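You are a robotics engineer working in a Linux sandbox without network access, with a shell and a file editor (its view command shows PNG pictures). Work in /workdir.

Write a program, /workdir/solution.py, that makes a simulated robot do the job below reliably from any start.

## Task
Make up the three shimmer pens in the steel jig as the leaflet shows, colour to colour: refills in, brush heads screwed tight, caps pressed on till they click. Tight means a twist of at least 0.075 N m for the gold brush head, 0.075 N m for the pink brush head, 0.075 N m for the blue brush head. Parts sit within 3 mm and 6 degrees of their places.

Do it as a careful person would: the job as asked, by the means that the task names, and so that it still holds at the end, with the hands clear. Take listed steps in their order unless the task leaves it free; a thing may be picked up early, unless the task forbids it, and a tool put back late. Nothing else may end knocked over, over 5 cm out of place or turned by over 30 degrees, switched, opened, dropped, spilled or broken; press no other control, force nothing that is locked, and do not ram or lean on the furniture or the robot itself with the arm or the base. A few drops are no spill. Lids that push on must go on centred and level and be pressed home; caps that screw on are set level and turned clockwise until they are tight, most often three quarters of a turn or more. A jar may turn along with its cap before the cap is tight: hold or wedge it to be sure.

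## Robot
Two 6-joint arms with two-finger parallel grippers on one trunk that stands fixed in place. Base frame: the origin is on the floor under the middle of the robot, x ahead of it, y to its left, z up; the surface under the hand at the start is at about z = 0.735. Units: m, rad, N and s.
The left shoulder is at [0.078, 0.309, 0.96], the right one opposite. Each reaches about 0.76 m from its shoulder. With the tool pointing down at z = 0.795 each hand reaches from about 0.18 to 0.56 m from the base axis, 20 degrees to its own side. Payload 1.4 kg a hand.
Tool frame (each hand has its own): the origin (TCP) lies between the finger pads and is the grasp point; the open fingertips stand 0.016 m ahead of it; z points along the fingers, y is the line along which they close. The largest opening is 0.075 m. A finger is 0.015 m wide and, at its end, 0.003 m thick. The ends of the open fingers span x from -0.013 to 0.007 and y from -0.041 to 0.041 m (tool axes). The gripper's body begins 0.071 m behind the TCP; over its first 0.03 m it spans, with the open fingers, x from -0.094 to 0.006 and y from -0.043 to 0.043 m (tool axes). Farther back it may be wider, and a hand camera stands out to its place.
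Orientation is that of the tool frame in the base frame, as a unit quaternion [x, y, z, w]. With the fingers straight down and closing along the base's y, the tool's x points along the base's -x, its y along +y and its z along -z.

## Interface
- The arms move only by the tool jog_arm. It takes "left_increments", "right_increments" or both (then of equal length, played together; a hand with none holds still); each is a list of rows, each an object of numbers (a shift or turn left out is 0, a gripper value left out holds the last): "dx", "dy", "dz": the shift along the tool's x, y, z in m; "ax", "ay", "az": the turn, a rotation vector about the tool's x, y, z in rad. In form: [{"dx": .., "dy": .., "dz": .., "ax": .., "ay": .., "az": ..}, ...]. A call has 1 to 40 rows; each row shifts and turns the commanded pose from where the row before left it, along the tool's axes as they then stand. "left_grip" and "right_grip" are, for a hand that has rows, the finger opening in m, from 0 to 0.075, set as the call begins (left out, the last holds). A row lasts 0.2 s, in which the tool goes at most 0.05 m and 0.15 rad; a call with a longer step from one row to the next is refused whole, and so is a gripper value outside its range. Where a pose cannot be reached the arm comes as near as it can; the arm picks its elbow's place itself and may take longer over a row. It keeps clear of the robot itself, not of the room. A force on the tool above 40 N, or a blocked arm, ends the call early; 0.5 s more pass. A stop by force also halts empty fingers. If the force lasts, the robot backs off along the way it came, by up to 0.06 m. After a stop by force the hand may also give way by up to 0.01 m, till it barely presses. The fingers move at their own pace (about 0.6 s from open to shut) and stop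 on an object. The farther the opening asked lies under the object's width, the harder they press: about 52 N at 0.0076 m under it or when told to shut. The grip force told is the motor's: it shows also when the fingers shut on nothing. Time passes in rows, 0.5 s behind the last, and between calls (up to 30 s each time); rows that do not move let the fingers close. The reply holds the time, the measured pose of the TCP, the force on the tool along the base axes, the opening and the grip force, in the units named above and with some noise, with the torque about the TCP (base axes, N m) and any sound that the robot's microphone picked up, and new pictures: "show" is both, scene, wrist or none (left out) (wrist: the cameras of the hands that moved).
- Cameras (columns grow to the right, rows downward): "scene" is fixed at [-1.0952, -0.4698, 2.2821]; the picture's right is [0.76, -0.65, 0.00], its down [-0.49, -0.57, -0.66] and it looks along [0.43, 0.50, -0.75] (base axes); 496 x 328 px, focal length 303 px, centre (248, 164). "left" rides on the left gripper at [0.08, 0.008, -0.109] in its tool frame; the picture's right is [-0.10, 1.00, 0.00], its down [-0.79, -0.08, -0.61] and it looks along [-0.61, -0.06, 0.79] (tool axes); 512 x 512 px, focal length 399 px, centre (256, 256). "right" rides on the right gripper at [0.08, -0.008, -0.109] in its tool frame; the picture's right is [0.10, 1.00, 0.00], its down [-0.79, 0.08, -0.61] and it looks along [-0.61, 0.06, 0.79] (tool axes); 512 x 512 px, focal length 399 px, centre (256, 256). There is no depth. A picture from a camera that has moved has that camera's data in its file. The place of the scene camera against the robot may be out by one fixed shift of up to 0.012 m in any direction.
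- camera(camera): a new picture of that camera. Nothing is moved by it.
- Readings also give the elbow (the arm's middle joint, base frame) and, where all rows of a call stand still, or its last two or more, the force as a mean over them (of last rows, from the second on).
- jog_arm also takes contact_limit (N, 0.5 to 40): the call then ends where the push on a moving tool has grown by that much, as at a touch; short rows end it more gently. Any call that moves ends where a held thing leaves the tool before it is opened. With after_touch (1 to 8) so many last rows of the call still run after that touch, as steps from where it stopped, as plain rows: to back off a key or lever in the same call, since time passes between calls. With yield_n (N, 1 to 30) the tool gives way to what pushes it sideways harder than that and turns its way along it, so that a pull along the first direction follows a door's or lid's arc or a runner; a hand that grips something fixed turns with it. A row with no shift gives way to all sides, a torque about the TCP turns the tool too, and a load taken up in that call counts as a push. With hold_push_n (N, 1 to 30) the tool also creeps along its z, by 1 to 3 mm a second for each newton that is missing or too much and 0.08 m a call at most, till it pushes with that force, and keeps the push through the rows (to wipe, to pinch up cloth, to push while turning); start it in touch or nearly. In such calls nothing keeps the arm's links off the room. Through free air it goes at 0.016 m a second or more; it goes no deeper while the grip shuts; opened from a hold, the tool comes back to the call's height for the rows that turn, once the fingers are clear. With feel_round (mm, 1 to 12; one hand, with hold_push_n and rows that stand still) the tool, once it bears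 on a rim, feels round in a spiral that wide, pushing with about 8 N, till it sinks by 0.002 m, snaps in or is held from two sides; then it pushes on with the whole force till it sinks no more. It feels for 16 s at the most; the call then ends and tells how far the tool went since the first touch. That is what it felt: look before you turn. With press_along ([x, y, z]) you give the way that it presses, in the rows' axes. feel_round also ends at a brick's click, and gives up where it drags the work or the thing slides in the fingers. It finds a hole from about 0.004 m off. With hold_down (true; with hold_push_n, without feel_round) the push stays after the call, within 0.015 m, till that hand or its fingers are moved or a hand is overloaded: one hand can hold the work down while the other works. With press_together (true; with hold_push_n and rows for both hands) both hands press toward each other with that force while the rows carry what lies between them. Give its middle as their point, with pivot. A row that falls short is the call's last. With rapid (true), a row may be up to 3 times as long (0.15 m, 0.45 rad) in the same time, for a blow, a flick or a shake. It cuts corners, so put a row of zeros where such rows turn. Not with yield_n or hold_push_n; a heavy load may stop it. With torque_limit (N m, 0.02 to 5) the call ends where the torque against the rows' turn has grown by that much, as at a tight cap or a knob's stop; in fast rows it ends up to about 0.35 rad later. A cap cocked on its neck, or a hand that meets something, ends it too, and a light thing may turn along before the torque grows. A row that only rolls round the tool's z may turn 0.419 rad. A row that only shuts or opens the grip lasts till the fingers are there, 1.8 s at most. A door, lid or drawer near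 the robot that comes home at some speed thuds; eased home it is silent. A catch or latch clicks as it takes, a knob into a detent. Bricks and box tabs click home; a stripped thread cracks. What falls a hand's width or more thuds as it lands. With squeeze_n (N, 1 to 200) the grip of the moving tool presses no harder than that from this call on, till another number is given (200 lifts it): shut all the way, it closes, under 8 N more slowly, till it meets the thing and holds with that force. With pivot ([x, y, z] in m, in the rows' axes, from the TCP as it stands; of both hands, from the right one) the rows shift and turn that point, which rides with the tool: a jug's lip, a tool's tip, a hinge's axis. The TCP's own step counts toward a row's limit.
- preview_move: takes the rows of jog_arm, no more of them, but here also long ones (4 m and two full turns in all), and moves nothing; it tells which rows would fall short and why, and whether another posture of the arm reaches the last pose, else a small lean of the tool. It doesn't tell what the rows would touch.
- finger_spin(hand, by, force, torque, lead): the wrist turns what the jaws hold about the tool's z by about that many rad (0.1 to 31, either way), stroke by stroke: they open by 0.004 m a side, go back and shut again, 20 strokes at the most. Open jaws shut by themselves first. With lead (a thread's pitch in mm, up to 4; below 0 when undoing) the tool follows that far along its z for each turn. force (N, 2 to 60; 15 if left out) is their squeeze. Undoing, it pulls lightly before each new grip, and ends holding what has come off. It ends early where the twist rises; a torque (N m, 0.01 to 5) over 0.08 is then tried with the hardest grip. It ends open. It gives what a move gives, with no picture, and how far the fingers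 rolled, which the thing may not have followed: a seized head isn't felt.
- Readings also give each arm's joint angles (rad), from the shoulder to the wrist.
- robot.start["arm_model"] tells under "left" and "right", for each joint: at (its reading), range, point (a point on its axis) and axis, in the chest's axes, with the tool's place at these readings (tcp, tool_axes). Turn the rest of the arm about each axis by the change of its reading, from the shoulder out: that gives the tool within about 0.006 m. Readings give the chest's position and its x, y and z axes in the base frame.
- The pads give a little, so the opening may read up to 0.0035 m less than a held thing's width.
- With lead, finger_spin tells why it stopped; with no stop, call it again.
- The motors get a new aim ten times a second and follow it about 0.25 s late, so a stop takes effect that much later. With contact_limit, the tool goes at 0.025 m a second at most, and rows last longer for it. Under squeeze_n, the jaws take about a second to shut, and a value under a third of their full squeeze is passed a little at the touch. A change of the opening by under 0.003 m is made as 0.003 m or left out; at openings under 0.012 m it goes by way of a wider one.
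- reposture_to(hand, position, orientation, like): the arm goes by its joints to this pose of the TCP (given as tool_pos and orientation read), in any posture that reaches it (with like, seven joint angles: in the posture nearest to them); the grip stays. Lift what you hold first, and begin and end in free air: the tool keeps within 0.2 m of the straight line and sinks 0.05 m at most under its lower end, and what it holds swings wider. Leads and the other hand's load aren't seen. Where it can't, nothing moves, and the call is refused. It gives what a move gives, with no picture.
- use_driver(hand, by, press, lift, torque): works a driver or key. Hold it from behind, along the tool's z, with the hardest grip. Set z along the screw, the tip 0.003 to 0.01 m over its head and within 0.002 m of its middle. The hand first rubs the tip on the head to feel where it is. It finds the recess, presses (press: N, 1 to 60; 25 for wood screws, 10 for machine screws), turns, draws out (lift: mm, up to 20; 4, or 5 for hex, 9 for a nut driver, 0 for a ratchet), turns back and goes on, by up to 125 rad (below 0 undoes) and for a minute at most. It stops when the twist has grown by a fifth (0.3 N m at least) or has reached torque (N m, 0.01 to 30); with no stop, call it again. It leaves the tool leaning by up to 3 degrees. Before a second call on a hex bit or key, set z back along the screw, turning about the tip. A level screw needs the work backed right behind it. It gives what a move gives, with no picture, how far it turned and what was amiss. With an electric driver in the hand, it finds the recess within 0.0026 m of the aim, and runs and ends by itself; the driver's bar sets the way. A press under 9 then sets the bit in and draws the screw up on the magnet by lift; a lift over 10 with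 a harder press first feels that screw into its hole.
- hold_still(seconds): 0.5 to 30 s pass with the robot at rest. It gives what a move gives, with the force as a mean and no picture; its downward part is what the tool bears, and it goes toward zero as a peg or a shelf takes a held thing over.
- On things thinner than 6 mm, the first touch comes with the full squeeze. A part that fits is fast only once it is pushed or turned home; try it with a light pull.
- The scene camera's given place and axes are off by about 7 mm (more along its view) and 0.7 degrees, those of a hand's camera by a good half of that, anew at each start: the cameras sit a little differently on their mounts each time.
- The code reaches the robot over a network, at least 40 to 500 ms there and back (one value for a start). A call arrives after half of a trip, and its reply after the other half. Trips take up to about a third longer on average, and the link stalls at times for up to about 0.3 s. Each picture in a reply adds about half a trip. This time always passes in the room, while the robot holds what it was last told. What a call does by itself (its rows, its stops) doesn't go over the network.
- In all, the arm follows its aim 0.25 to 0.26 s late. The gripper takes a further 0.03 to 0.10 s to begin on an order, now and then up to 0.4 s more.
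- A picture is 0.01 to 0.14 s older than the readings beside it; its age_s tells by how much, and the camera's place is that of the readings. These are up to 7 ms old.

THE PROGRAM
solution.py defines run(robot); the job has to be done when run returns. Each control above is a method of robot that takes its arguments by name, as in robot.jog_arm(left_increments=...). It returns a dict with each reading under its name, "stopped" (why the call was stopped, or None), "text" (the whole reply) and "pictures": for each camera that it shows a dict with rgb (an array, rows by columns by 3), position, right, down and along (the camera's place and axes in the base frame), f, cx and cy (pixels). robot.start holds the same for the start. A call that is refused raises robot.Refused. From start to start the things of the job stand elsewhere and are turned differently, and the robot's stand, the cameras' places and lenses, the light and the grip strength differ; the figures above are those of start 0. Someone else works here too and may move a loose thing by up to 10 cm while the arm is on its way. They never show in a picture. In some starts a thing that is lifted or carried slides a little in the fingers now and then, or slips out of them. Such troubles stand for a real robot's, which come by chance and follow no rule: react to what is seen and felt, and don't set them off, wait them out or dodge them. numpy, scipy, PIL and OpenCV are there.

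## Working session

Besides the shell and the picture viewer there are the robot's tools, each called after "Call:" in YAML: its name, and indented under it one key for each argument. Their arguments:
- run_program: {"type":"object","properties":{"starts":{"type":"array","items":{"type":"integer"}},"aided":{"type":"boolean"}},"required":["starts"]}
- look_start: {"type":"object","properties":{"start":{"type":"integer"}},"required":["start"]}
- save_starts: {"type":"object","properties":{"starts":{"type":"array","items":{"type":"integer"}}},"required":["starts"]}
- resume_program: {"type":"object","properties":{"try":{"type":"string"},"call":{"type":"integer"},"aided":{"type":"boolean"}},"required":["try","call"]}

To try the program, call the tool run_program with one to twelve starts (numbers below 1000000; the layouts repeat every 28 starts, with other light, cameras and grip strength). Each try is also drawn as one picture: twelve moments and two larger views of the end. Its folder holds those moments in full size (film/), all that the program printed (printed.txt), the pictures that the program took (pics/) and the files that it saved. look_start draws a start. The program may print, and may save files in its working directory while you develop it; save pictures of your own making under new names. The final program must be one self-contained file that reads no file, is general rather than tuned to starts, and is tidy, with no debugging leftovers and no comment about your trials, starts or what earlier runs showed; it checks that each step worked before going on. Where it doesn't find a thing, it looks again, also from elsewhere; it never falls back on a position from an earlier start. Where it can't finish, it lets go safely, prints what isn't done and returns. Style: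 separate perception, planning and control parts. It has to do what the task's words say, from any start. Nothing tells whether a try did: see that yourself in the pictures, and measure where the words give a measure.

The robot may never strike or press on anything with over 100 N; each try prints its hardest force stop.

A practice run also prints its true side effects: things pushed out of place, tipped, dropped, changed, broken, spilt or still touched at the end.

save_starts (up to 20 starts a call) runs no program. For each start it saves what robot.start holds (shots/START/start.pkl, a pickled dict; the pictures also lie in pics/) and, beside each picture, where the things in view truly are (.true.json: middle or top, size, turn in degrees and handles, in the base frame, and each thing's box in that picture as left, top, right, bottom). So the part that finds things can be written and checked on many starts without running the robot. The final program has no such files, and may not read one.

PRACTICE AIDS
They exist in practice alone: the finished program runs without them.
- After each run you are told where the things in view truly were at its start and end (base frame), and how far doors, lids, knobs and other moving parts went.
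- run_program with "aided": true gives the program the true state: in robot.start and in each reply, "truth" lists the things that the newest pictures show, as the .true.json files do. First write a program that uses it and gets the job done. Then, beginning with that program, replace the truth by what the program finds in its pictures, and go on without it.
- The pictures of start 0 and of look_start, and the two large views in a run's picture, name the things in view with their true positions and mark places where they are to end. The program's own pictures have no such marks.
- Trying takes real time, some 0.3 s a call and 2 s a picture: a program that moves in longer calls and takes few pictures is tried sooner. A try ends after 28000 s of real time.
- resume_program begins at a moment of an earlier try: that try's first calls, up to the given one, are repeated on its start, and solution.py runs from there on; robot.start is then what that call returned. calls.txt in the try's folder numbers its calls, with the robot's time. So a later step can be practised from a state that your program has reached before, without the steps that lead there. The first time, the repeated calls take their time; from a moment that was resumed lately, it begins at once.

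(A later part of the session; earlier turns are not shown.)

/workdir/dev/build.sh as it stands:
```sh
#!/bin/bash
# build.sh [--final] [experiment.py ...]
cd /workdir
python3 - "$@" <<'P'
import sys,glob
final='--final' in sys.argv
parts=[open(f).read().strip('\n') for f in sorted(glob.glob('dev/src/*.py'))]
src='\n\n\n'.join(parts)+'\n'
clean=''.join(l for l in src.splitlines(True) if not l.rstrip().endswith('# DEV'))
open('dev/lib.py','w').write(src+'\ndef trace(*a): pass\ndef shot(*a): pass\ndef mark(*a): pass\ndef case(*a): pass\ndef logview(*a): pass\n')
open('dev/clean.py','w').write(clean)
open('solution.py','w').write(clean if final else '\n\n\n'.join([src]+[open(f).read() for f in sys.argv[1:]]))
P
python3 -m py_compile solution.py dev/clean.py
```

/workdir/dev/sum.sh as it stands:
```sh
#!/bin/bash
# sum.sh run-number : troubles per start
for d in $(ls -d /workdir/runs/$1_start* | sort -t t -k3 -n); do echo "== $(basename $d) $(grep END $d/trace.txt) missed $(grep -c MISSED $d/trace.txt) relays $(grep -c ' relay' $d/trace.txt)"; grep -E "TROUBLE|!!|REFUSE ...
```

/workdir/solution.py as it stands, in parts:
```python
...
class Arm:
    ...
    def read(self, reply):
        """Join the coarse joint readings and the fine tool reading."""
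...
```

Call:
run_program:
  starts: [71,61,57,55,66,4]

```text
start 71: the program ran to its end; ended at 1675 s after 1096 calls; force stops 0; side effects: none; picture: runs/043_start71/film.png
truly, at the start (base frame, m): gold pen barrel middle [0.47, 0.3, 0.783], turned -90.0 degrees; gold shimmer refill middle [0.57, 0.245, 0.783], turned -90.0 degrees; pink pen barrel middle [0.47, 0.245, 0.783], turned -90.0 degrees; pink shimmer refill middle [0.57, 0.355, 0.783], turned -90.0 degrees; blue pen barrel middle [0.47, 0.355, 0.783], turned -90.0 degrees; gold brush head middle [0.522, -0.181, 0.752], turned -152.0 degrees; gold pen cap middle [0.507, -0.042, 0.752], turned 149.0 degrees; pink brush head middle [0.4, -0.076, 0.752], turned 178.0 degrees; blue brush head middle [0.419, -0.264, 0.752], turned -102.0 degrees; blue pen cap middle [0.631, -0.1, 0.752], turned 21.0 degrees; steel pen jig middle [0.505, 0.08, 0.756], turned -90.0 degrees; green project board middle [0.555, 0.08, 0.749], turned -90.0 degrees
truly, at the end (base frame, m): pink pen barrel middle [0.505, 0.08, 0.791], turned -154.0 degrees; blue pen barrel middle [0.505, 0.02, 0.791], turned -155.0 degrees; gold pen cap middle [0.505, -0.044, 0.751], turned -124.0 degrees; pink brush head middle [0.505, 0.08, 0.856], turned -136.0 degrees; pink pen cap middle [0.637, -0.226, 0.752], turned -62.0 degrees; blue brush head middle [0.505, 0.02, 0.856], turned -126.0 degrees; blue pen cap middle [0.736, -0.126, 0.746], turned -1.0 degrees; steel pen jig middle [0.505, 0.08, 0.756], turned -90.0 degrees; green project board middle [0.555, 0.08, 0.749], turned -90.0 degrees; blue t-shirt middle [0.391, -0.656, 0.765], its own corners (two of the hem, then the upper outer ends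) [[0.359, -0.668, 0.744], [0.385, -0.674, 0.736], [0.449, -0.743, 0.736], [0.364, -0.557, 0.737]], the middle of its top edge [0.435, -0.64, 0.737], 21% lying open
Not done: the gold cap (not reached).
Not done: the pink cap (not reached).
Not done: the blue cap (not reached).

start 61: the program ran to its end; ended at 1942 s after 1145 calls; force stops 0; side effects: none; picture: runs/043_start61/film.png
truly, at the start (base frame, m): gold pen barrel middle [0.47, 0.3, 0.783], turned -90.0 degrees; pink pen barrel middle [0.47, 0.245, 0.783], turned -90.0 degrees; pink shimmer refill middle [0.57, 0.355, 0.783], turned -90.0 degrees; blue pen barrel middle [0.47, 0.355, 0.783], turned -90.0 degrees; blue shimmer refill middle [0.57, 0.3, 0.783], turned -90.0 degrees; gold brush head middle [0.41, -0.28, 0.743], turned -163.0 degrees; gold pen cap middle [0.589, -0.118, 0.751], turned 127.0 degrees; pink brush head middle [0.442, -0.053, 0.752], turned 151.0 degrees; pink pen cap middle [0.6, -0.329, 0.746], turned -117.0 degrees; blue brush head middle [0.368, -0.193, 0.745], turned 142.0 degrees; blue pen cap middle [0.638, -0.065, 0.752], turned 155.0 degrees; steel pen jig middle [0.505, 0.08, 0.756], turned -90.0 degrees; green project board middle [0.555, 0.08, 0.749], turned -90.0 degrees
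truly, at the end (base frame, m): pink pen barrel middle [0.505, 0.08, 0.791], turned -95.0 degrees; blue pen barrel middle [0.505, 0.02, 0.791], turned -155.0 degrees; gold pen cap middle [0.589, -0.119, 0.751], turned 127.0 degrees; pink brush head middle [0.505, 0.08, 0.856], turned -81.0 degrees; pink pen cap middle [0.6, -0.329, 0.746], turned -117.0 degrees; blue brush head middle [0.505, 0.02, 0.856], turned 165.0 degrees; blue pen cap middle [0.638, -0.065, 0.752], turned 167.0 degrees; steel pen jig middle [0.505, 0.08, 0.756], turned -90.0 degrees; green project board middle [0.555, 0.08, 0.749], turned -90.0 degrees; blue t-shirt middle [0.391, -0.656, 0.765], its own corners (two of the hem, then the upper outer ends) [[0.359, -0.668, 0.744], [0.385, -0.674, 0.736], [0.449, -0.743, 0.736], [0.364, -0.557, 0.737]], the middle of its top edge [0.435, -0.64, 0.737], 21% lying open
Not done: the gold cap (not reached).
Not done: the pink cap (not reached).
Not done: the blue cap (not reached).

start 57: the program ran to its end; ended at 1726 s after 1030 calls; force stops 0; side effects: none; picture: runs/043_start57/film.png
truly, at the start (base frame, m): gold pen barrel middle [0.47, 0.2, 0.783], turned -90.0 degrees; gold shimmer refill middle [0.57, 0.145, 0.783], turned -90.0 degrees; pink pen barrel middle [0.47, 0.145, 0.783], turned -90.0 degrees; blue pen barrel middle [0.47, 0.255, 0.783], turned -90.0 degrees; pink pen cap middle [0.598, -0.437, 0.746], turned -99.0 degrees; blue brush head middle [0.41, -0.263, 0.752], turned -161.0 degrees; blue t-shirt middle [0.391, -0.756, 0.765], its own corners (two of the hem, then the upper outer ends) [[0.359, -0.768, 0.744], [0.385, -0.774, 0.736], [0.45, -0.843, 0.736], [0.364, -0.657, 0.737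]], the middle of its top edge [0.435, -0.74, 0.737], 21% lying open
truly, at the end (base frame, m): pink pen barrel middle [0.505, -0.02, 0.791], turned -154.0 degrees; blue pen barrel middle [0.505, -0.08, 0.791], turned -154.0 degrees; blue shimmer refill middle [0.505, -0.08, 0.803], turned -135.0 degrees; gold brush head middle [0.505, 0.04, 0.856], turned -146.0 degrees; gold pen cap middle [0.575, -0.289, 0.751], turned -170.0 degrees; pink brush head middle [0.505, -0.02, 0.856], turned -160.0 degrees; pink pen cap middle [0.598, -0.437, 0.746], turned -99.0 degrees; blue brush head middle [0.505, -0.08, 0.856], turned 134.0 degrees; blue pen cap middle [0.627, -0.263, 0.752], turned -79.0 degrees; steel pen jig middle [0.505, -0.02, 0.756], turned -90.0 degrees; green project board middle [0.555, -0.02, 0.749], turned -90.0 degrees
Not done: the gold cap (not reached).
Not done: the pink cap (not reached).
Not done: the blue cap (not reached).

start 55: the program ran to its end; ended at 1709 s after 1069 calls; force stops 0; side effects: none; picture: runs/043_start55/film.png
truly, at the start (base frame, m): gold pen barrel middle [0.47, 0.2, 0.783], turned -90.0 degrees; pink pen barrel middle [0.47, 0.145, 0.783], turned -90.0 degrees; gold pen cap middle [0.643, -0.289, 0.752], turned 75.0 degrees; blue brush head middle [0.438, -0.234, 0.752], turned 73.0 degrees; blue t-shirt middle [0.391, -0.756, 0.765], its own corners (two of the hem, then the upper outer ends) [[0.359, -0.768, 0.744], [0.385, -0.774, 0.736], [0.45, -0.843, 0.736], [0.364, -0.657, 0.737]], the middle of its top edge [0.435, -0.74, 0.737], 21% lying open
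truly, at the end (base frame, m): pink pen barrel middle [0.505, -0.02, 0.791], turned -155.0 degrees; blue pen barrel middle [0.505, -0.08, 0.791], turned -156.0 degrees; gold brush head middle [0.505, 0.04, 0.856], turned -123.0 degrees; gold pen cap middle [0.643, -0.286, 0.751], turned 97.0 degrees; pink brush head middle [0.505, -0.02, 0.856], turned 138.0 degrees; pink pen cap middle [0.539, -0.186, 0.752], turned -30.0 degrees; blue brush head middle [0.505, -0.08, 0.856], turned -179.0 degrees; blue pen cap middle [0.646, -0.233, 0.752], turned -11.0 degrees; steel pen jig middle [0.505, -0.02, 0.756], turned -90.0 degrees; green project board middle [0.555, -0.02, 0.749], turned -90.0 degrees
Not done: the gold cap (not reached).
Not done: the pink cap (not reached).
Not done: the blue cap (not reached).

start 66: the program ran to its end; ended at 1744 s after 1072 calls; force stops 0; side effects: none; picture: runs/043_start66/film.png
truly, at the start (base frame, m): gold pen barrel middle [0.47, 0.1, 0.783], turned -90.0 degrees; gold shimmer refill middle [0.57, 0.045, 0.783], turned -90.0 degrees; pink pen barrel middle [0.47, 0.045, 0.783], turned -90.0 degrees; blue pen barrel middle [0.47, 0.155, 0.783], turned -90.0 degrees; blue shimmer refill middle [0.57, 0.1, 0.783], turned -90.0 degrees; gold brush head middle [0.343, -0.307, 0.743], turned 28.0 degrees; gold pen cap middle [0.619, -0.28, 0.752], turned -148.0 degrees; pink brush head middle [0.4, -0.252, 0.752], turned -127.0 degrees; pink pen cap middle [0.521, -0.289, 0.752], turned -22.0 degrees; blue brush head middle [0.463, -0.44, 0.752], turned -76.0 degrees; blue pen cap middle [0.662, -0.369, 0.752], turned 56.0 degrees; steel pen jig middle [0.505, -0.12, 0.756], turned -90.0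 degrees; green project board middle [0.555, -0.12, 0.749], turned -90.0 degrees
truly, at the end (base frame, m): gold pen barrel middle [0.505, -0.06, 0.791], turned -154.0 degrees; pink pen barrel middle [0.505, -0.12, 0.791], turned -156.0 degrees; blue pen barrel middle [0.505, -0.18, 0.791], turned -154.0 degrees; blue shimmer refill middle [0.504, -0.18, 0.803], turned -135.0 degrees; gold brush head middle [0.505, -0.06, 0.856], turned -111.0 degrees; gold pen cap middle [0.617, -0.278, 0.751], turned 130.0 degrees; pink brush head middle [0.505, -0.12, 0.856], turned -127.0 degrees; pink pen cap middle [0.522, -0.287, 0.752], turned 65.0 degrees; blue brush head middle [0.505, -0.18, 0.856], turned -143.0 degrees; blue pen cap middle [0.664, -0.37, 0.752], turned -24.0 degrees; steel pen jig middle [0.505, -0.12, 0.756], turned -90.0 degrees; green project board middle [0.555, -0.12, 0.749], turned -90.0 degrees
Not done: the gold cap (not reached).
Not done: the pink cap (not reached).
Not done: the blue cap (not reached).

start 4: the program ran to its end; ended at 1521 s after 980 calls; force stops 0; side effects: none; picture: runs/043_start4/film.png
truly, at the start (base frame, m): gold pen barrel middle [0.47, 0.25, 0.783], turned -90.0 degrees; pink pen barrel middle [0.47, 0.195, 0.783], turned -90.0 degrees; blue pen barrel middle [0.47, 0.305, 0.783], turned -90.0 degrees; gold brush head middle [0.354, -0.222, 0.743], turned 34.0 degrees; gold pen cap middle [0.541, -0.106, 0.751], turned 140.0 degrees; pink brush head middle [0.358, -0.115, 0.743], turned -128.0 degrees; pink pen cap middle [0.65, -0.284, 0.752], turned -70.0 degrees; blue brush head middle [0.511, -0.23, 0.752], turned 170.0 degrees; blue pen cap middle [0.575, -0.286, 0.752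], turned -98.0 degrees; steel pen jig middle [0.505, 0.03, 0.756], turned -90.0 degrees; green project board middle [0.555, 0.03, 0.749], turned -90.0 degrees
truly, at the end (base frame, m): pink pen barrel middle [0.505, 0.03, 0.791], turned -95.0 degrees; blue pen barrel middle [0.505, -0.03, 0.791], turned -155.0 degrees; blue shimmer refill middle [0.505, -0.03, 0.803], turned -132.0 degrees; gold brush head middle [0.505, 0.09, 0.856], turned 176.0 degrees; gold pen cap middle [0.541, -0.106, 0.751], turned 140.0 degrees; pink brush head middle [0.505, 0.03, 0.856], turned 93.0 degrees; pink pen cap middle [0.65, -0.284, 0.752], turned -70.0 degrees; blue brush head middle [0.505, -0.03, 0.856], turned -128.0 degrees; blue pen cap middle [0.575, -0.286, 0.752], turned -98.0 degrees; steel pen jig middle [0.505, 0.03, 0.756], turned -90.0 degrees; green project board middle [0.555, 0.03, 0.749], turned -90.0 degrees; blue t-shirt middle [0.391, -0.706, 0.765], its own corners (two of the hem, then the upper outer ends) [[0.359, -0.718, 0.744], [0.385, -0.725, 0.736], [0.449, -0.793, 0.736], [0.364, -0.607, 0.737]], the middle of its top edge [0.435, -0.69, 0.737], 21% lying open
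Not done: the gold cap (not reached).
Not done: the pink cap (not reached).
Not done: the blue cap (not reached).
```

```bash
cd /workdir; for s in 71 57 55 61 66 4; do echo "== $s"; grep -A22 "INJECT left" runs/043_start$s/trace.txt | grep "INJECT\|SET DOWN\|upright\| rest \|direct\|relay\|work\|TROUBLE" | cut -c1-200 | sed "s/\['.*'\]//"; done; dev/sum.sh 043
```

```text
== 71
 563  686 TROUBLE brush head gold INJECT left on the rim
 576  706  rest  0.88 228 [-0.1  -0.22 -1.07] [-0.    0.01  1.  ]
 576  706  work left lean 22 sweep 120
 697  960 relay pink brush head right [405.56 -84.42 751.4 ] [-1.    0.03  0.02] cost 0.03 lean -81 open 0.040 [ 418.  -188.   752.4]
 728 1007 direct pink brush head right [ 417.03 -189.05  751.76] [-0.14  0.99 -0.01] cost 0.00 lean 58 open 0.040 
 765 1055 TROUBLE brush head pink INJECT left on the rim
 776 1070  rest  0.78 205 [ 0.14 -0.06  0.49] [-0.  0.  1.]
 776 1070  work left lean 22 sweep 120
 901 1329 direct blue brush head right [ 421.88 -273.51  751.9 ] [-0.2  -0.98  0.04] cost 0.00 lean 60 open 0.040 
 956 1391 TROUBLE brush head blue INJECT left on the rim
 967 1407  rest  0.89 235 [ 0.09  0.14 -0.84] [-0.  0.  1.]
 967 1407  work left lean 22 sweep 120
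== 57
 468  635 TROUBLE brush head gold INJECT left on the rim
 479  651  rest  0.91 241 [0.34 0.52 0.98] [ 0.02 -0.33  0.94]
 479  651 direct gold brush head left [491.07  20.81 858.97] [ 0.02 -0.33  0.94] cost 0.35 lean 32 open 0.040 
 489  668   SET DOWN 0.08226924567727245 [ 0.18 -0.11  0.98]
 495  675    upright [ 0.06 -0.66  1.33] [ 0.18 -0.12  0.98]
 508  691  rest  0.91 233 [ 0.41 -0.01 -1.26] [-0.  0.  1.]
 508  691  work left lean 22 sweep 120
 669 1012 TROUBLE brush head pink INJECT left on the rim
 680 1030  rest  0.80 212 [ 0.05  0.22 -0.75] [ 0. -0.  1.]
 680 1030  work right lean 22 sweep 120
 838 1350 relay blue brush head right [ 489.27 -230.98  749.67] [-0.93 -0.28 -0.25] cost 0.03 lean -97 open 0.040 [ 396.  -288.   752.4]
 910 1460 TROUBLE brush head blue INJECT left on the rim
 921 1476  rest  0.88 233 [ 0.07  0.14 -0.95] [-0. -0.  1.]
 921 1476  work right lean 22 sweep 120
== 55
 486  606 TROUBLE brush head gold INJECT left on the rim
 497  624  rest  0.93 245 [ 0.36 -0.1   0.53] [-0.  0.  1.]
 497  624  work left lean 22 sweep 120
 630  904 relay pink brush head right [ 365.29 -150.41  744.72] [ 0.35  0.93 -0.09] cost 0.03 lean 103 open 0.040 [ 396.  -308.   752.4]
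 659  954 direct pink brush head right [ 399.33 -310.23  749.57] [ 0.16 -0.94 -0.29] cost 0.00 lean 71 open 0.040 
 703 1014 TROUBLE brush head pink INJECT left on the rim
 714 1030  rest  0.89 233 [ 0.24  0.06 -1.5 ] [-0. -0.  1.]
 714 1030  work right lean 22 sweep 120
 857 1324 direct blue brush head right [ 421.   -222.99  752.13] [0.74 0.68 0.01] cost 0.00 lean 69 open 0.040 
 901 1380 TROUBLE brush head blue INJECT left on the rim
 912 1397  rest  0.87 228 [ 0.17 -0.27  0.68] [-0.25  0.19  0.95]
 912 1397 direct blue brush head right [483.02 -65.19 858.54] [-0.25  0.19  0.95] cost 0.26 lean 14 open 0.040 
 924 1417   SET DOWN 0.08193076061131244 [-0.   -0.02  1.  ]
 930 1424    upright [-0.35 -0.5   0.74] [-0.01 -0.01  1.  ]
 943 1440  rest  0.94 248 [ 0.02 -0.   -0.79] [-0. -0.  1.]
 943 1440  work right lean 22 sweep 120
== 61
 562  803 TROUBLE brush head gold INJECT left on the rim
 573  820  rest  0.82 214 [ 0.49 -0.16  1.03] [-0.15 -0.28  0.95]
 573  820 direct gold brush head left [486.43 121.72 858.64] [-0.15 -0.28  0.95] cost 0.17 lean 11 open 0.040 
 582  837   SET DOWN 0.08133627128468324 [ 0.01 -0.    1.  ]
 582  837    upright [-0.51 -0.56  0.34] [ 0.01 -0.    1.  ]
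 595  854  rest  0.93 241 [ 0.1  -0.17 -0.49] [-0.  0.  1.]
 595  854  work left lean 22 sweep 120
 789 1235 TROUBLE brush head pink INJECT left on the rim
 800 1253  rest  0.81 212 [0.31 0.1  1.07] [-0.17 -0.27  0.95]
 800 1253 direct pink brush head left [485.44  62.35 858.77] [-0.17 -0.27  0.95] cost 0.26 lean 12 open 0.040 
 812 1274   SET DOWN 0.0814940347924461 [-0.06  0.02  1.  ]
 818 1280    upright [-0.39 -0.85  0.72] [-0.06  0.02  1.  ]
 831 1297  rest  0.95 250 [ 0.19  0.08 -0.52] [-0.  0.  1.]
 831 1297  work left lean 22 sweep 120
1013 1653 TROUBLE brush head blue INJECT left on the rim
1024 1670  rest  0.93 245 [ 0.2   0.07 -1.05] [-0. -0.  1.]
1024 1670  work left lean 22 sweep 120
== 66
 508  662 TROUBLE brush head gold INJECT left on the rim
 519  680  rest  0.91 237 [ 0.28 -0.17  0.42] [-0.13  0.29  0.95]
 519  680 direct gold brush head right [486.67 -61.89 858.32] [-0.13  0.29  0.95] cost 0.35 lean 23 open 0.040 
 536  704   SET DOWN 0.08114563720687806 [0.03 0.03 1.  ]
 542  711    upright [-0.36  1.22  0.23] [0.03 0.03 1.  ]
 555  728  rest  0.77 204 [-0.09  0.01 -0.46] [0. 0. 1.]
 555  728  work right lean 22 sweep 120
 738 1092 TROUBLE brush head pink INJECT left on the rim
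 749 1108  rest  0.92 240 [ 0.43 -0.04  0.11] [-0.    0.34  0.94]
 749 1108 direct pink brush head right [ 490.58 -120.49  858.33] [-0.    0.34  0.94] cost 0.26 lean 22 open 0.040 
 758 1123   SET DOWN 0.08052488832569926 [0.1  0.05 0.99]
 764 1130    upright [-0.3   1.14 -0.5 ] [0.1  0.05 0.99]
 777 1147  rest  0.90 238 [ 0.12  0.33 -1.19] [-0.01 -0.    1.  ]
 777 1147  work right lean 22 sweep 120
 950 1475 TROUBLE brush head blue INJECT left on the rim
 961 1492  rest  0.89 236 [-0.16 -0.08 -0.51] [-0.  0.  1.]
 961 1492  work right lean 22 sweep 120
== 4
 454  566 TROUBLE brush head gold INJECT left on the rim
 465  584  rest  0.92 244 [-0.01 -0.15 -0.1 ] [-0.    0.01  1.  ]
 465  584  work left lean 22 sweep 120
 584  837 direct pink brush head right [ 343.39 -115.2   742.76] [-0.65  0.7  -0.29] cost 0.00 lean 75 open 0.040 
 656  911 TROUBLE brush head pink INJECT left on the rim
 667  928  rest  0.93 241 [ 0.16  0.05 -0.54] [-0.  0.  1.]
 667  928  work left lean 22 sweep 120
 787 1181 direct blue brush head right [ 496.76 -230.11  751.63] [-0.19 -0.98  0.03] cost 0.00 lean 60 open 0.040 
 846 1248 TROUBLE brush head blue INJECT left on the rim
 857 1263  rest  0.86 225 [ 0.07 -0.17  0.34] [-0. -0.  1.]
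 857 1263  work right lean 22 sweep 120
== 043_start4  980 1521 END wall 877 cpu 97 missed 0 relays 0
   454  brush head gold INJECT left on the rim
   656  brush head pink INJECT left on the rim
   846  brush head blue INJECT left on the rim
== 043_start55 1069 1709 END wall 966 cpu 104 missed 0 relays 1
   486  brush head gold INJECT left on the rim
   703  brush head pink INJECT left on the rim
   901  brush head blue INJECT left on the rim
== 043_start57 1030 1726 END wall 944 cpu 110 missed 0 relays 2
   468  brush head gold INJECT left on the rim
   669  brush head pink INJECT left on the rim
   910  brush head blue INJECT left on the rim
== 043_start61 1145 1942 END wall 1052 cpu 123 missed 0 relays 2
   562  brush head gold INJECT left on the rim
   789  brush head pink INJECT left on the rim
   1013  brush head blue INJECT left on the rim
== 043_start66 1072 1744 END wall 1000 cpu 106 missed 0 relays 1
   508  brush head gold INJECT left on the rim
   738  brush head pink INJECT left on the rim
   950  brush head blue INJECT left on the rim
== 043_start71 1096 1675 END wall 975 cpu 117 missed 0 relays 3
   393  brush head gold the gold brush head is no longer where it was
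   563  brush head gold INJECT left on the rim
   765  brush head pink INJECT left on the rim
   956  brush head blue INJECT left on the rim
```

```bash
cd /workdir && cp -r dev/src dev/bak/src_043 && dev/build.sh dev/x0.py && python3 -c "import ast;ast.parse(open('solution.py').read())" && grep -c INJECT solution.py
```

```text
0
```

Call:
run_program:
  starts: [100,101,102,103,104,105,106,107,108,109,110,111]

```text
start 100: the program ran to its end; ended at 2159 s after 1367 calls; force stops 0; side effects: none; picture: runs/044_start100/film.png
truly, at the start (base frame, m): gold pen barrel middle [0.47, 0.3, 0.783], turned -90.0 degrees; pink pen barrel middle [0.47, 0.245, 0.783], turned -90.0 degrees; pink shimmer refill middle [0.57, 0.355, 0.783], turned -90.0 degrees; blue pen barrel middle [0.47, 0.355, 0.783], turned -90.0 degrees; gold brush head middle [0.526, -0.164, 0.752], turned 54.0 degrees; gold pen cap middle [0.625, -0.191, 0.752], turned 144.0 degrees; pink brush head middle [0.391, -0.095, 0.752], turned -178.0 degrees; pink pen cap middle [0.613, -0.103, 0.752], turned -8.0 degrees; blue brush head middle [0.376, -0.195, 0.745], turned 117.0 degrees; blue pen cap middle [0.65, -0.063, 0.752], turned -29.0 degrees; steel pen jig middle [0.505, 0.08, 0.756], turned -90.0 degrees; green project board middle [0.555, 0.08, 0.749], turned -90.0 degrees
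truly, at the end (base frame, m): gold pen barrel middle [0.505, 0.14, 0.791], turned -91.0 degrees; pink pen barrel middle [0.505, 0.08, 0.791], turned -153.0 degrees; blue pen barrel middle [0.505, 0.02, 0.791], turned -153.0 degrees; gold brush head middle [0.505, 0.14, 0.856], turned -172.0 degrees; gold pen cap middle [0.505, 0.14, 0.87], turned 121.0 degrees; pink brush head middle [0.505, 0.08, 0.856], turned -136.0 degrees; pink pen cap middle [0.505, 0.08, 0.87], turned -135.0 degrees; blue brush head middle [0.505, 0.02, 0.856], turned 166.0 degrees; blue pen cap middle [0.652, -0.062, 0.752], turned 34.0 degrees; steel pen jig middle [0.505, 0.08, 0.756], turned -90.0 degrees; green project board middle [0.555, 0.08, 0.749], turned -90.0 degrees; blue t-shirt middle [0.391, -0.656, 0.765], its own corners (two of the hem, then the upper outer ends) [[0.359, -0.668, 0.744], [0.385, -0.675, 0.736], [0.449, -0.743, 0.736], [0.364, -0.557, 0.737]], the middle of its top edge [0.435, -0.64, 0.737], 21% lying open
Not done: the blue cap (no hand can take the blue cap where it is).

start 101: the program ran to its end; ended at 2277 s after 1460 calls; force stops 0; side effects: none; picture: runs/044_start101/film.png
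truly, at the start (base frame, m): gold pen barrel middle [0.47, 0.2, 0.783], turned -90.0 degrees; pink pen barrel middle [0.47, 0.145, 0.783], turned -90.0 degrees; blue pen barrel middle [0.47, 0.255, 0.783], turned -90.0 degrees; gold brush head middle [0.556, -0.314, 0.752], turned -81.0 degrees; gold pen cap middle [0.591, -0.289, 0.752], turned -117.0 degrees; pink brush head middle [0.501, -0.177, 0.752], turned -151.0 degrees; pink pen cap middle [0.546, -0.145, 0.752], turned 139.0 degrees; blue pen cap middle [0.589, -0.378, 0.746], turned -6.0 degrees; blue t-shirt middle [0.391, -0.756, 0.765], its own corners (two of the hem, then the upper outer ends) [[0.359, -0.768, 0.744], [0.385, -0.774, 0.736], [0.45, -0.843, 0.736], [0.364, -0.657, 0.737]], the middle of its top edge [0.435, -0.74, 0.737], 21% lying open
truly, at the end (base frame, m): blue pen barrel middle [0.505, -0.08, 0.791], turned -153.0 degrees; gold pen cap middle [0.505, 0.04, 0.87], turned -135.0 degrees; pink brush head middle [0.505, -0.02, 0.856], turned -136.0 degrees; pink pen cap middle [0.505, -0.02, 0.87], turned -134.0 degrees; blue brush head middle [0.505, -0.08, 0.856], turned -167.0 degrees; blue pen cap middle [0.505, -0.08, 0.87], turned -135.0 degrees; steel pen jig middle [0.505, -0.02, 0.756], turned -90.0 degrees; green project board middle [0.555, -0.02, 0.749], turned -90.0 degrees
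All three pens are made up: refills in, heads tight, caps clicked.

start 102: the program ran to its end; ended at 2113 s after 1358 calls; force stops 0; side effects: none; picture: runs/044_start102/film.png
truly, at the start (base frame, m): gold pen barrel middle [0.47, 0.3, 0.783], turned -90.0 degrees; pink pen barrel middle [0.47, 0.245, 0.783], turned -90.0 degrees; pink shimmer refill middle [0.57, 0.355, 0.783], turned -90.0 degrees; blue pen barrel middle [0.47, 0.355, 0.783], turned -90.0 degrees; gold pen cap middle [0.649, -0.035, 0.752], turned 98.0 degrees; pink pen cap middle [0.612, -0.057, 0.752], turned 89.0 degrees; blue brush head middle [0.423, -0.171, 0.752], turned -136.0 degrees; blue t-shirt middle [0.391, -0.656, 0.765], its own corners (two of the hem, then the upper outer ends) [[0.359, -0.668, 0.744], [0.385, -0.675, 0.736], [0.449, -0.743, 0.736], [0.364, -0.557, 0.737]], the middle of its top edge [0.435, -0.64, 0.737], 21% lying open
truly, at the end (base frame, m): pink pen barrel middle [0.505, 0.08, 0.791], turned -93.0 degrees; blue pen barrel middle [0.505, 0.02, 0.791], turned -153.0 degrees; pink brush head middle [0.505, 0.08, 0.856], turned -147.0 degrees; pink pen cap middle [0.505, 0.08, 0.87], turned -103.0 degrees; blue brush head middle [0.505, 0.02, 0.856], turned -128.0 degrees; blue pen cap middle [0.505, 0.02, 0.87], turned -123.0 degrees; steel pen jig middle [0.505, 0.08, 0.756], turned -90.0 degrees; green project board middle [0.555, 0.08, 0.749], turned -90.0 degrees; blue t-shirt middle [0.391, -0.656, 0.765], its own corners (two of the hem, then the upper outer ends) [[0.359, -0.668, 0.744], [0.385, -0.675, 0.736], [0.449, -0.743, 0.736], [0.364, -0.557, 0.737]], the middle of its top edge [0.435, -0.64, 0.737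], 21% lying open
All three pens are made up: refills in, heads tight, caps clicked.

start 103: the program ran to its end; ended at 2369 s after 1339 calls; force stops 0; side effects: none; picture: runs/044_start103/film.png
truly, at the start (base frame, m): gold pen barrel middle [0.47, 0.25, 0.783], turned -90.0 degrees; pink pen barrel middle [0.47, 0.195, 0.783], turned -90.0 degrees; pink shimmer refill middle [0.57, 0.305, 0.783], turned -90.0 degrees; blue pen barrel middle [0.47, 0.305, 0.783], turned -90.0 degrees; gold brush head middle [0.345, -0.232, 0.743], turned -8.0 degrees; gold pen cap middle [0.554, -0.092, 0.751], turned -169.0 degrees; pink pen cap middle [0.571, -0.332, 0.748], turned -150.0 degrees; blue brush head middle [0.434, -0.178, 0.752], turned -104.0 degrees; blue t-shirt middle [0.391, -0.706, 0.765], its own corners (two of the hem, then the upper outer ends) [[0.359, -0.718, 0.744], [0.385, -0.725, 0.736], [0.449, -0.793, 0.736], [0.364, -0.607, 0.737]], the middle of its top edge [0.435, -0.69, 0.737], 21% lying open
truly, at the end (base frame, m): blue pen barrel middle [0.505, -0.03, 0.791], turned -153.0 degrees; gold pen cap middle [0.505, 0.09, 0.87], turned -133.0 degrees; pink brush head middle [0.505, 0.03, 0.856], turned -137.0 degrees; pink pen cap middle [0.505, 0.03, 0.87], turned -162.0 degrees; blue brush head middle [0.505, -0.03, 0.856], turned -165.0 degrees; blue pen cap middle [0.505, -0.03, 0.87], turned -133.0 degrees; steel pen jig middle [0.505, 0.03, 0.756], turned -90.0 degrees; green project board middle [0.555, 0.03, 0.749], turned -90.0 degrees; blue t-shirt middle [0.391, -0.706, 0.765], its own corners (two of the hem, then the upper outer ends) [[0.359, -0.718, 0.744], [0.385, -0.725, 0.736], [0.449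, -0.793, 0.736], [0.364, -0.607, 0.737]], the middle of its top edge [0.435, -0.69, 0.737], 21% lying open
All three pens are made up: refills in, heads tight, caps clicked.

start 104: the program ran to its end; ended at 2354 s after 1318 calls; force stops 0; side effects: none; picture: runs/044_start104/film.png
truly, at the start (base frame, m): gold pen barrel middle [0.47, 0.25, 0.783], turned -90.0 degrees; pink pen barrel middle [0.47, 0.195, 0.783], turned -90.0 degrees; blue pen barrel middle [0.47, 0.305, 0.783], turned -90.0 degrees; gold brush head middle [0.501, -0.29, 0.751], turned -115.0 degrees; blue brush head middle [0.451, -0.334, 0.743], turned -27.0 degrees; blue t-shirt middle [0.391, -0.706, 0.765], its own corners (two of the hem, then the upper outer ends) [[0.359, -0.718, 0.744], [0.385, -0.724, 0.736], [0.45, -0.793, 0.736], [0.364, -0.607, 0.737]], the middle of its top edge [0.435, -0.69, 0.737], 21% lying open
truly, at the end (base frame, m): blue pen barrel middle [0.505, -0.03, 0.791], turned -150.0 degrees; gold pen cap middle [0.505, 0.09, 0.87], turned -163.0 degrees; pink brush head middle [0.505, 0.03, 0.856], turned -81.0 degrees; pink pen cap middle [0.505, 0.03, 0.87], turned -104.0 degrees; blue brush head middle [0.505, -0.03, 0.856], turned -102.0 degrees; blue pen cap middle [0.505, -0.03, 0.87], turned 165.0 degrees; steel pen jig middle [0.505, 0.03, 0.756], turned -90.0 degrees; green project board middle [0.555, 0.03, 0.749], turned -90.0 degrees; blue t-shirt middle [0.391, -0.706, 0.765], its own corners (two of the hem, then the upper outer ends) [[0.359, -0.718, 0.744], [0.385, -0.724, 0.736], [0.45, -0.793, 0.736], [0.364, -0.607, 0.737]], the middle of its top edge [0.435, -0.69, 0.737], 21% lying open
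All three pens are made up: refills in, heads tight, caps clicked.

start 105: the program ran to its end; ended at 2464 s after 1454 calls; force stops 0; side effects: none; picture: runs/044_start105/film.png
truly, at the start (base frame, m): pink pen barrel middle [0.47, 0.195, 0.783], turned -90.0 degrees; blue pen barrel middle [0.47, 0.305, 0.783], turned -90.0 degrees; gold brush head middle [0.535, -0.387, 0.743], turned -73.0 degrees; pink brush head middle [0.363, -0.153, 0.746], turned -34.0 degrees; blue brush head middle [0.409, -0.283, 0.752], turned -7.0 degrees; blue pen cap middle [0.642, -0.302, 0.752], turned -107.0 degrees; blue t-shirt middle [0.391, -0.706, 0.765], its own corners (two of the hem, then the upper outer ends) [[0.359, -0.718, 0.744], [0.385, -0.725, 0.736], [0.449, -0.793, 0.736], [0.364, -0.607, 0.737]], the middle of its top edge [0.435, -0.69, 0.737], 21% lying open
truly, at the end (base frame, m): blue pen barrel middle [0.505, -0.03, 0.791], turned -154.0 degrees; gold pen cap middle [0.505, 0.09, 0.87], turned -130.0 degrees; pink brush head middle [0.505, 0.03, 0.856], turned -168.0 degrees; pink pen cap middle [0.505, 0.03, 0.87], turned -137.0 degrees; blue brush head middle [0.505, -0.03, 0.856], turned -167.0 degrees; blue pen cap middle [0.505, -0.03, 0.87], turned -138.0 degrees; steel pen jig middle [0.505, 0.03, 0.756], turned -90.0 degrees; green project board middle [0.555, 0.03, 0.749], turned -90.0 degrees; blue t-shirt middle [0.391, -0.706, 0.765], its own corners (two of the hem, then the upper outer ends) [[0.359, -0.718, 0.744], [0.385, -0.725, 0.736], [0.449, -0.793, 0.736], [0.364, -0.607, 0.737]], the middle of its top edge [0.435, -0.69, 0.737], 21% lying open
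All three pens are made up: refills in, heads tight, caps clicked.

start 106: the program ran to its end; ended at 2170 s after 1466 calls; force stops 0; side effects: none; picture: runs/044_start106/film.png
truly, at the start (base frame, m): gold pen barrel middle [0.47, 0.15, 0.783], turned -90.0 degrees; pink pen barrel middle [0.47, 0.095, 0.783], turned -90.0 degrees; pink brush head middle [0.4, -0.224, 0.752], turned -62.0 degrees; pink pen cap middle [0.617, -0.313, 0.752], turned 79.0 degrees; blue brush head middle [0.38, -0.356, 0.743], turned -86.0 degrees; blue t-shirt middle [0.391, -0.806, 0.765], its own corners (two of the hem, then the upper outer ends) [[0.359, -0.818, 0.744], [0.385, -0.824, 0.736], [0.45, -0.893, 0.736], [0.364, -0.707, 0.737]], the middle of its top edge [0.435, -0.79, 0.737], 21% lying open
truly, at the end (base frame, m): pink pen barrel middle [0.505, -0.07, 0.791], turned -153.0 degrees; blue pen barrel middle [0.505, -0.13, 0.791], turned -152.0 degrees; gold brush head middle [0.505, -0.01, 0.856], turned -162.0 degrees; gold pen cap middle [0.505, -0.01, 0.87], turned -134.0 degrees; pink brush head middle [0.505, -0.07, 0.856], turned -173.0 degrees; pink pen cap middle [0.505, -0.07, 0.87], turned -173.0 degrees; blue brush head middle [0.505, -0.13, 0.856], turned -146.0 degrees; blue pen cap middle [0.505, -0.13, 0.87], turned -176.0 degrees; steel pen jig middle [0.505, -0.07, 0.756], turned -90.0 degrees; green project board middle [0.555, -0.07, 0.749], turned -90.0 degrees
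All three pens are made up: refills in, heads tight, caps clicked.

start 107: the program ran to its end; ended at 1869 s after 1263 calls; force stops 0; side effects: none; picture: runs/044_start107/film.png
truly, at the start (base frame, m): gold pen barrel middle [0.47, 0.25, 0.783], turned -90.0 degrees; pink pen barrel middle [0.47, 0.195, 0.783], turned -90.0 degrees; gold brush head middle [0.453, -0.164, 0.752], turned -83.0 degrees; gold pen cap middle [0.583, -0.239, 0.752], turned 84.0 degrees; blue brush head middle [0.529, -0.17, 0.752], turned -108.0 degrees; blue pen cap middle [0.633, -0.221, 0.752], turned 132.0 degrees; blue t-shirt middle [0.391, -0.706, 0.765], its own corners (two of the hem, then the upper outer ends) [[0.359, -0.718, 0.744], [0.385, -0.724, 0.736], [0.45, -0.793, 0.736], [0.364, -0.607, 0.737]], the middle of its top edge [0.435, -0.69, 0.737], 21% lying open
truly, at the end (base frame, m): blue pen barrel middle [0.505, -0.03, 0.791], turned -153.0 degrees; gold pen cap middle [0.505, 0.09, 0.87], turned -158.0 degrees; pink brush head middle [0.505, 0.03, 0.856], turned -165.0 degrees; pink pen cap middle [0.505, 0.03, 0.87], turned -165.0 degrees; blue brush head middle [0.505, -0.03, 0.856], turned -139.0 degrees; blue pen cap middle [0.505, -0.03, 0.87], turned -132.0 degrees; steel pen jig middle [0.505, 0.03, 0.756], turned -90.0 degrees; green project board middle [0.555, 0.03, 0.749], turned -90.0 degrees; blue t-shirt middle [0.391, -0.706, 0.765], its own corners (two of the hem, then the upper outer ends) [[0.359, -0.718, 0.744], [0.385, -0.724, 0.736], [0.45, -0.793, 0.736], [0.364, -0.607, 0.737]], the middle of its top edge [0.435, -0.69, 0.737], 21% lying open
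All three pens are made up: refills in, heads tight, caps clicked.

start 108: the program ran to its end; ended at 2198 s after 1416 calls; force stops 0; side effects: none; picture: runs/044_start108/film.png
truly, at the start (base frame, m): gold pen barrel middle [0.47, 0.15, 0.783], turned -90.0 degrees; gold shimmer refill middle [0.57, 0.095, 0.783], turned -90.0 degrees; pink pen barrel middle [0.47, 0.095, 0.783], turned -90.0 degrees; blue pen barrel middle [0.47, 0.205, 0.783], turned -90.0 degrees; gold brush head middle [0.41, -0.28, 0.752], turned -155.0 degrees; gold pen cap middle [0.668, -0.289, 0.752], turned 119.0 degrees; pink brush head middle [0.501, -0.202, 0.752], turned -151.0 degrees; pink pen cap middle [0.611, -0.317, 0.752], turned 19.0 degrees; blue brush head middle [0.46, -0.464, 0.743], turned 92.0 degrees; blue pen cap middle [0.568, -0.201, 0.752], turned 22.0 degrees; blue t-shirt middle [0.391, -0.806, 0.765], its own corners (two of the hem, then the upper outer ends) [[0.359, -0.818, 0.744], [0.385, -0.824, 0.736], [0.45, -0.893, 0.736], [0.364, -0.707, 0.737]], the middle of its top edge [0.435, -0.79, 0.737], 21% lying open
truly, at the end (base frame, m): blue pen barrel middle [0.505, -0.13, 0.791], turned -152.0 degrees; gold pen cap middle [0.505, -0.01, 0.87], turned -132.0 degrees; pink brush head middle [0.505, -0.07, 0.856], turned 178.0 degrees; pink pen cap middle [0.505, -0.07, 0.87], turned -138.0 degrees; blue brush head middle [0.505, -0.13, 0.856], turned 180.0 degrees; blue pen cap middle [0.505, -0.13, 0.87], turned -150.0 degrees; steel pen jig middle [0.505, -0.07, 0.756], turned -90.0 degrees; green project board middle [0.555, -0.07, 0.749], turned -90.0 degrees
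All three pens are made up: refills in, heads tight, caps clicked.

start 109: the program ran to its end; ended at 2007 s after 1352 calls; force stops 0; side effects: none; picture: runs/044_start109/film.png
truly, at the start (base frame, m): pink pen barrel middle [0.47, 0.245, 0.783], turned -90.0 degrees; pink shimmer refill middle [0.57, 0.355, 0.783], turned -90.0 degrees; gold brush head middle [0.421, -0.22, 0.752], turned -164.0 degrees; gold pen cap middle [0.558, -0.054, 0.752], turned 60.0 degrees; pink brush head middle [0.44, -0.049, 0.752], turned -33.0 degrees; pink pen cap middle [0.636, -0.083, 0.752], turned 6.0 degrees; blue pen cap middle [0.528, -0.101, 0.752], turned -23.0 degrees; steel pen jig middle [0.505, 0.08, 0.756], turned -90.0 degrees; green project board middle [0.555, 0.08, 0.749], turned -90.0 degrees
truly, at the end (base frame, m): blue pen barrel middle [0.504, 0.02, 0.791], turned -152.0 degrees; pink brush head middle [0.505, 0.08, 0.856], turned -141.0 degrees; pink pen cap middle [0.505, 0.08, 0.87], turned -132.0 degrees; blue brush head middle [0.504, 0.02, 0.856], turned -128.0 degrees; blue pen cap middle [0.504, 0.02, 0.87], turned -154.0 degrees; steel pen jig middle [0.505, 0.08, 0.756], turned -90.0 degrees; green project board middle [0.555, 0.08, 0.749], turned -90.0 degrees; blue t-shirt middle [0.391, -0.656, 0.765], its own corners (two of the hem, then the upper outer ends) [[0.359, -0.668, 0.744], [0.385, -0.675, 0.736], [0.449, -0.743, 0.736], [0.364, -0.557, 0.737]], the middle of its top edge [0.435, -0.64, 0.737], 21% lying open
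All three pens are made up: refills in, heads tight, caps clicked.

start 110: the program ran to its end; ended at 2158 s after 1359 calls; force stops 0; side effects: none; picture: runs/044_start110/film.png
truly, at the start (base frame, m): gold pen barrel middle [0.47, 0.25, 0.783], turned -90.0 degrees; pink pen barrel middle [0.47, 0.195, 0.783], turned -90.0 degrees; blue pen barrel middle [0.47, 0.305, 0.783], turned -90.0 degrees; gold brush head middle [0.426, -0.234, 0.751], turned -119.0 degrees; gold pen cap middle [0.589, -0.243, 0.751], turned 126.0 degrees; pink brush head middle [0.434, -0.103, 0.752], turned 175.0 degrees; blue brush head middle [0.54, -0.344, 0.743], turned 76.0 degrees; blue pen cap middle [0.638, -0.086, 0.752], turned 35.0 degrees; steel pen jig middle [0.505, 0.03, 0.756], turned -90.0 degrees; green project board middle [0.555, 0.03, 0.749], turned -90.0 degrees
truly, at the end (base frame, m): blue pen barrel middle [0.505, -0.03, 0.791], turned -154.0 degrees; gold pen cap middle [0.505, 0.09, 0.87], turned -166.0 degrees; pink brush head middle [0.505, 0.03, 0.856], turned -177.0 degrees; pink pen cap middle [0.505, 0.03, 0.87], turned -136.0 degrees; blue brush head middle [0.505, -0.03, 0.856], turned -167.0 degrees; blue pen cap middle [0.505, -0.03, 0.87], turned -134.0 degrees; steel pen jig middle [0.505, 0.03, 0.756], turned -90.0 degrees; green project board middle [0.555, 0.03, 0.749], turned -90.0 degrees; blue t-shirt middle [0.391, -0.706, 0.765], its own corners (two of the hem, then the upper outer ends) [[0.359, -0.718, 0.744], [0.385, -0.724, 0.736], [0.45, -0.793, 0.736], [0.364, -0.607, 0.737]], the middle of its top edge [0.435, -0.69, 0.737], 21% lying open
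All three pens are made up: refills in, heads tight, caps clicked.

start 111: the program ran to its end; ended at 2110 s after 1338 calls; force stops 0; side effects: none; picture: runs/044_start111/film.png
truly, at the start (base frame, m): gold pen barrel middle [0.47, 0.2, 0.783], turned -90.0 degrees; gold shimmer refill middle [0.57, 0.145, 0.783], turned -90.0 degrees; pink pen barrel middle [0.47, 0.145, 0.783], turned -90.0 degrees; blue pen barrel middle [0.47, 0.255, 0.783], turned -90.0 degrees; gold brush head middle [0.335, -0.21, 0.743], turned 30.0 degrees; gold pen cap middle [0.643, -0.289, 0.752], turned 75.0 degrees; pink brush head middle [0.38, -0.16, 0.745], turned 153.0 degrees; pink pen cap middle [0.537, -0.185, 0.752], turned -46.0 degrees; blue brush head middle [0.437, -0.234, 0.752], turned 73.0 degrees; blue pen cap middle [0.644, -0.233, 0.752], turned 3.0 degrees; blue t-shirt middle [0.391, -0.756, 0.765], its own corners (two of the hem, then the upper outer ends) [[0.359, -0.768, 0.744], [0.385, -0.775, 0.736], [0.449, -0.843, 0.736], [0.364, -0.657, 0.737]], the middle of its top edge [0.435, -0.74, 0.737], 21% lying open
truly, at the end (base frame, m): pink pen barrel middle [0.505, -0.02, 0.791], turned -154.0 degrees; blue pen barrel middle [0.505, -0.08, 0.791], turned -153.0 degrees; gold brush head middle [0.505, 0.04, 0.856], turned -156.0 degrees; gold pen cap middle [0.505, 0.04, 0.87], turned -154.0 degrees; pink brush head middle [0.505, -0.02, 0.856], turned 155.0 degrees; pink pen cap middle [0.505, -0.02, 0.87], turned -164.0 degrees; blue brush head middle [0.505, -0.08, 0.856], turned -173.0 degrees; blue pen cap middle [0.505, -0.08, 0.87], turned -139.0 degrees; steel pen jig middle [0.505, -0.02, 0.756], turned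 -90.0 degrees; green project board middle [0.555, -0.02, 0.749], turned -90.0 degrees
All three pens are made up: refills in, heads tight, caps clicked.
```

```bash
cd /workdir; dev/sum.sh 044; grep -n "cap\|CHECKPOINT" runs/044_start100/trace.txt | tail -30 | cut -c1-200; ls runs/044_start100/*.pkl
```

```text
== 044_start100 1367 2159 END wall 1340 cpu 158 missed 3 relays 4
   1292  cap blue no hand can take the blue cap where it is x10
== 044_start101 1460 2277 END wall 1410 cpu 160 missed 3 relays 6
   1350  cap blue the blue cap is no longer where it was
== 044_start102 1358 2113 END wall 1279 cpu 152 missed 0 relays 7
== 044_start103 1339 2369 END wall 1353 cpu 138 missed 2 relays 3
== 044_start104 1318 2354 END wall 1376 cpu 144 missed 0 relays 5
== 044_start105 1454 2464 END wall 1405 cpu 149 missed 3 relays 4
   920  brush head blue the blue brush head cannot be seated as it is held
== 044_start106 1466 2170 END wall 1327 cpu 145 missed 1 relays 4
== 044_start107 1263 1869 END wall 1213 cpu 133 missed 2 relays 2
== 044_start108 1416 2198 END wall 1320 cpu 151 missed 1 relays 5
== 044_start109 1352 2006 END wall 1248 cpu 139 missed 3 relays 4
== 044_start110 1359 2158 END wall 1346 cpu 153 missed 1 relays 6
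== 044_start111 1338 2110 END wall 1269 cpu 136 missed 1 relays 4
10:  92  107 CHECKPOINT survey wall 159 cpu 26
36: 173  234 CHECKPOINT rrel_blue wall 240 cpu 36
53: 235  323 CHECKPOINT rrel_pink wall 299 cpu 42
71: 283  386 CHECKPOINT rrel_gold wall 343 cpu 47
84: 317  439 CHECKPOINT fill_blue wall 377 cpu 52
106: 372  507 CHECKPOINT fill_pink wall 429 cpu 58
126: 418  566 CHECKPOINT fill_gold wall 479 cpu 65
164: 617  946 CHECKPOINT head_gold wall 684 cpu 82
201: 820 1327 CHECKPOINT head_pink wall 884 cpu 99
240:1023 1690 CHECKPOINT head_blue wall 1072 cpu 113
242:1034 1705 relay gold cap right [ 627.88 -202.75  751.56] [-0.52  0.85  0.01] cost 0.81 lean 28 open 0.061 [ 416.   -228.    752.29]
248:1070 1754 direct gold cap right [ 401.91 -232.44  752.8 ] [-0.26  0.96  0.11] cost 0.00 lean 60 open 0.039 
284:1159 1870 CHECKPOINT cap_gold wall 1182 cpu 127
286:1170 1884 relay pink cap right [ 617.98 -115.62  751.89] [ 0.99 -0.11 -0.  ] cost 0.38 lean 122 open 0.039 [ 416.  -228.   752.2]
292:1197 1925 direct pink cap right [ 414.53 -225.31  751.35] [ 0.07  1.   -0.01] cost 0.00 lean 59 open 0.039 
318:1281 2032 CHECKPOINT cap_pink wall 1275 cpu 139
320:1292 2048 TROUBLE cap blue no hand can take the blue cap where it is
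322:1300 2059 TROUBLE cap blue no hand can take the blue cap where it is
324:1308 2071 TROUBLE cap blue no hand can take the blue cap where it is
326:1316 2082 TROUBLE cap blue no hand can take the blue cap where it is
328:1324 2094 TROUBLE cap blue no hand can take the blue cap where it is
329:1324 2094 CHECKPOINT cap_blue wall 1306 cpu 149
331:1332 2106 TROUBLE cap blue no hand can take the blue cap where it is
333:1340 2117 TROUBLE cap blue no hand can take the blue cap where it is
335:1348 2129 TROUBLE cap blue no hand can take the blue cap where it is
337:1356 2140 TROUBLE cap blue no hand can take the blue cap where it is
339:1364 2152 TROUBLE cap blue no hand can take the blue cap where it is
340:1364 2152 CHECKPOINT cap_blue wall 1338 cpu 158
runs/044_start100/cases.pkl
runs/044_start100/state_cap_blue.pkl
runs/044_start100/state_cap_gold.pkl
runs/044_start100/state_cap_pink.pkl
runs/044_start100/state_fill_blue.pkl
runs/044_start100/state_fill_gold.pkl
runs/044_start100/state_fill_pink.pkl
runs/044_start100/state_head_blue.pkl
runs/044_start100/state_head_gold.pkl
runs/044_start100/state_head_pink.pkl
runs/044_start100/state_rrel_blue.pkl
runs/044_start100/state_rrel_gold.pkl
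runs/044_start100/state_rrel_pink.pkl
runs/044_start100/state_survey.pkl
```

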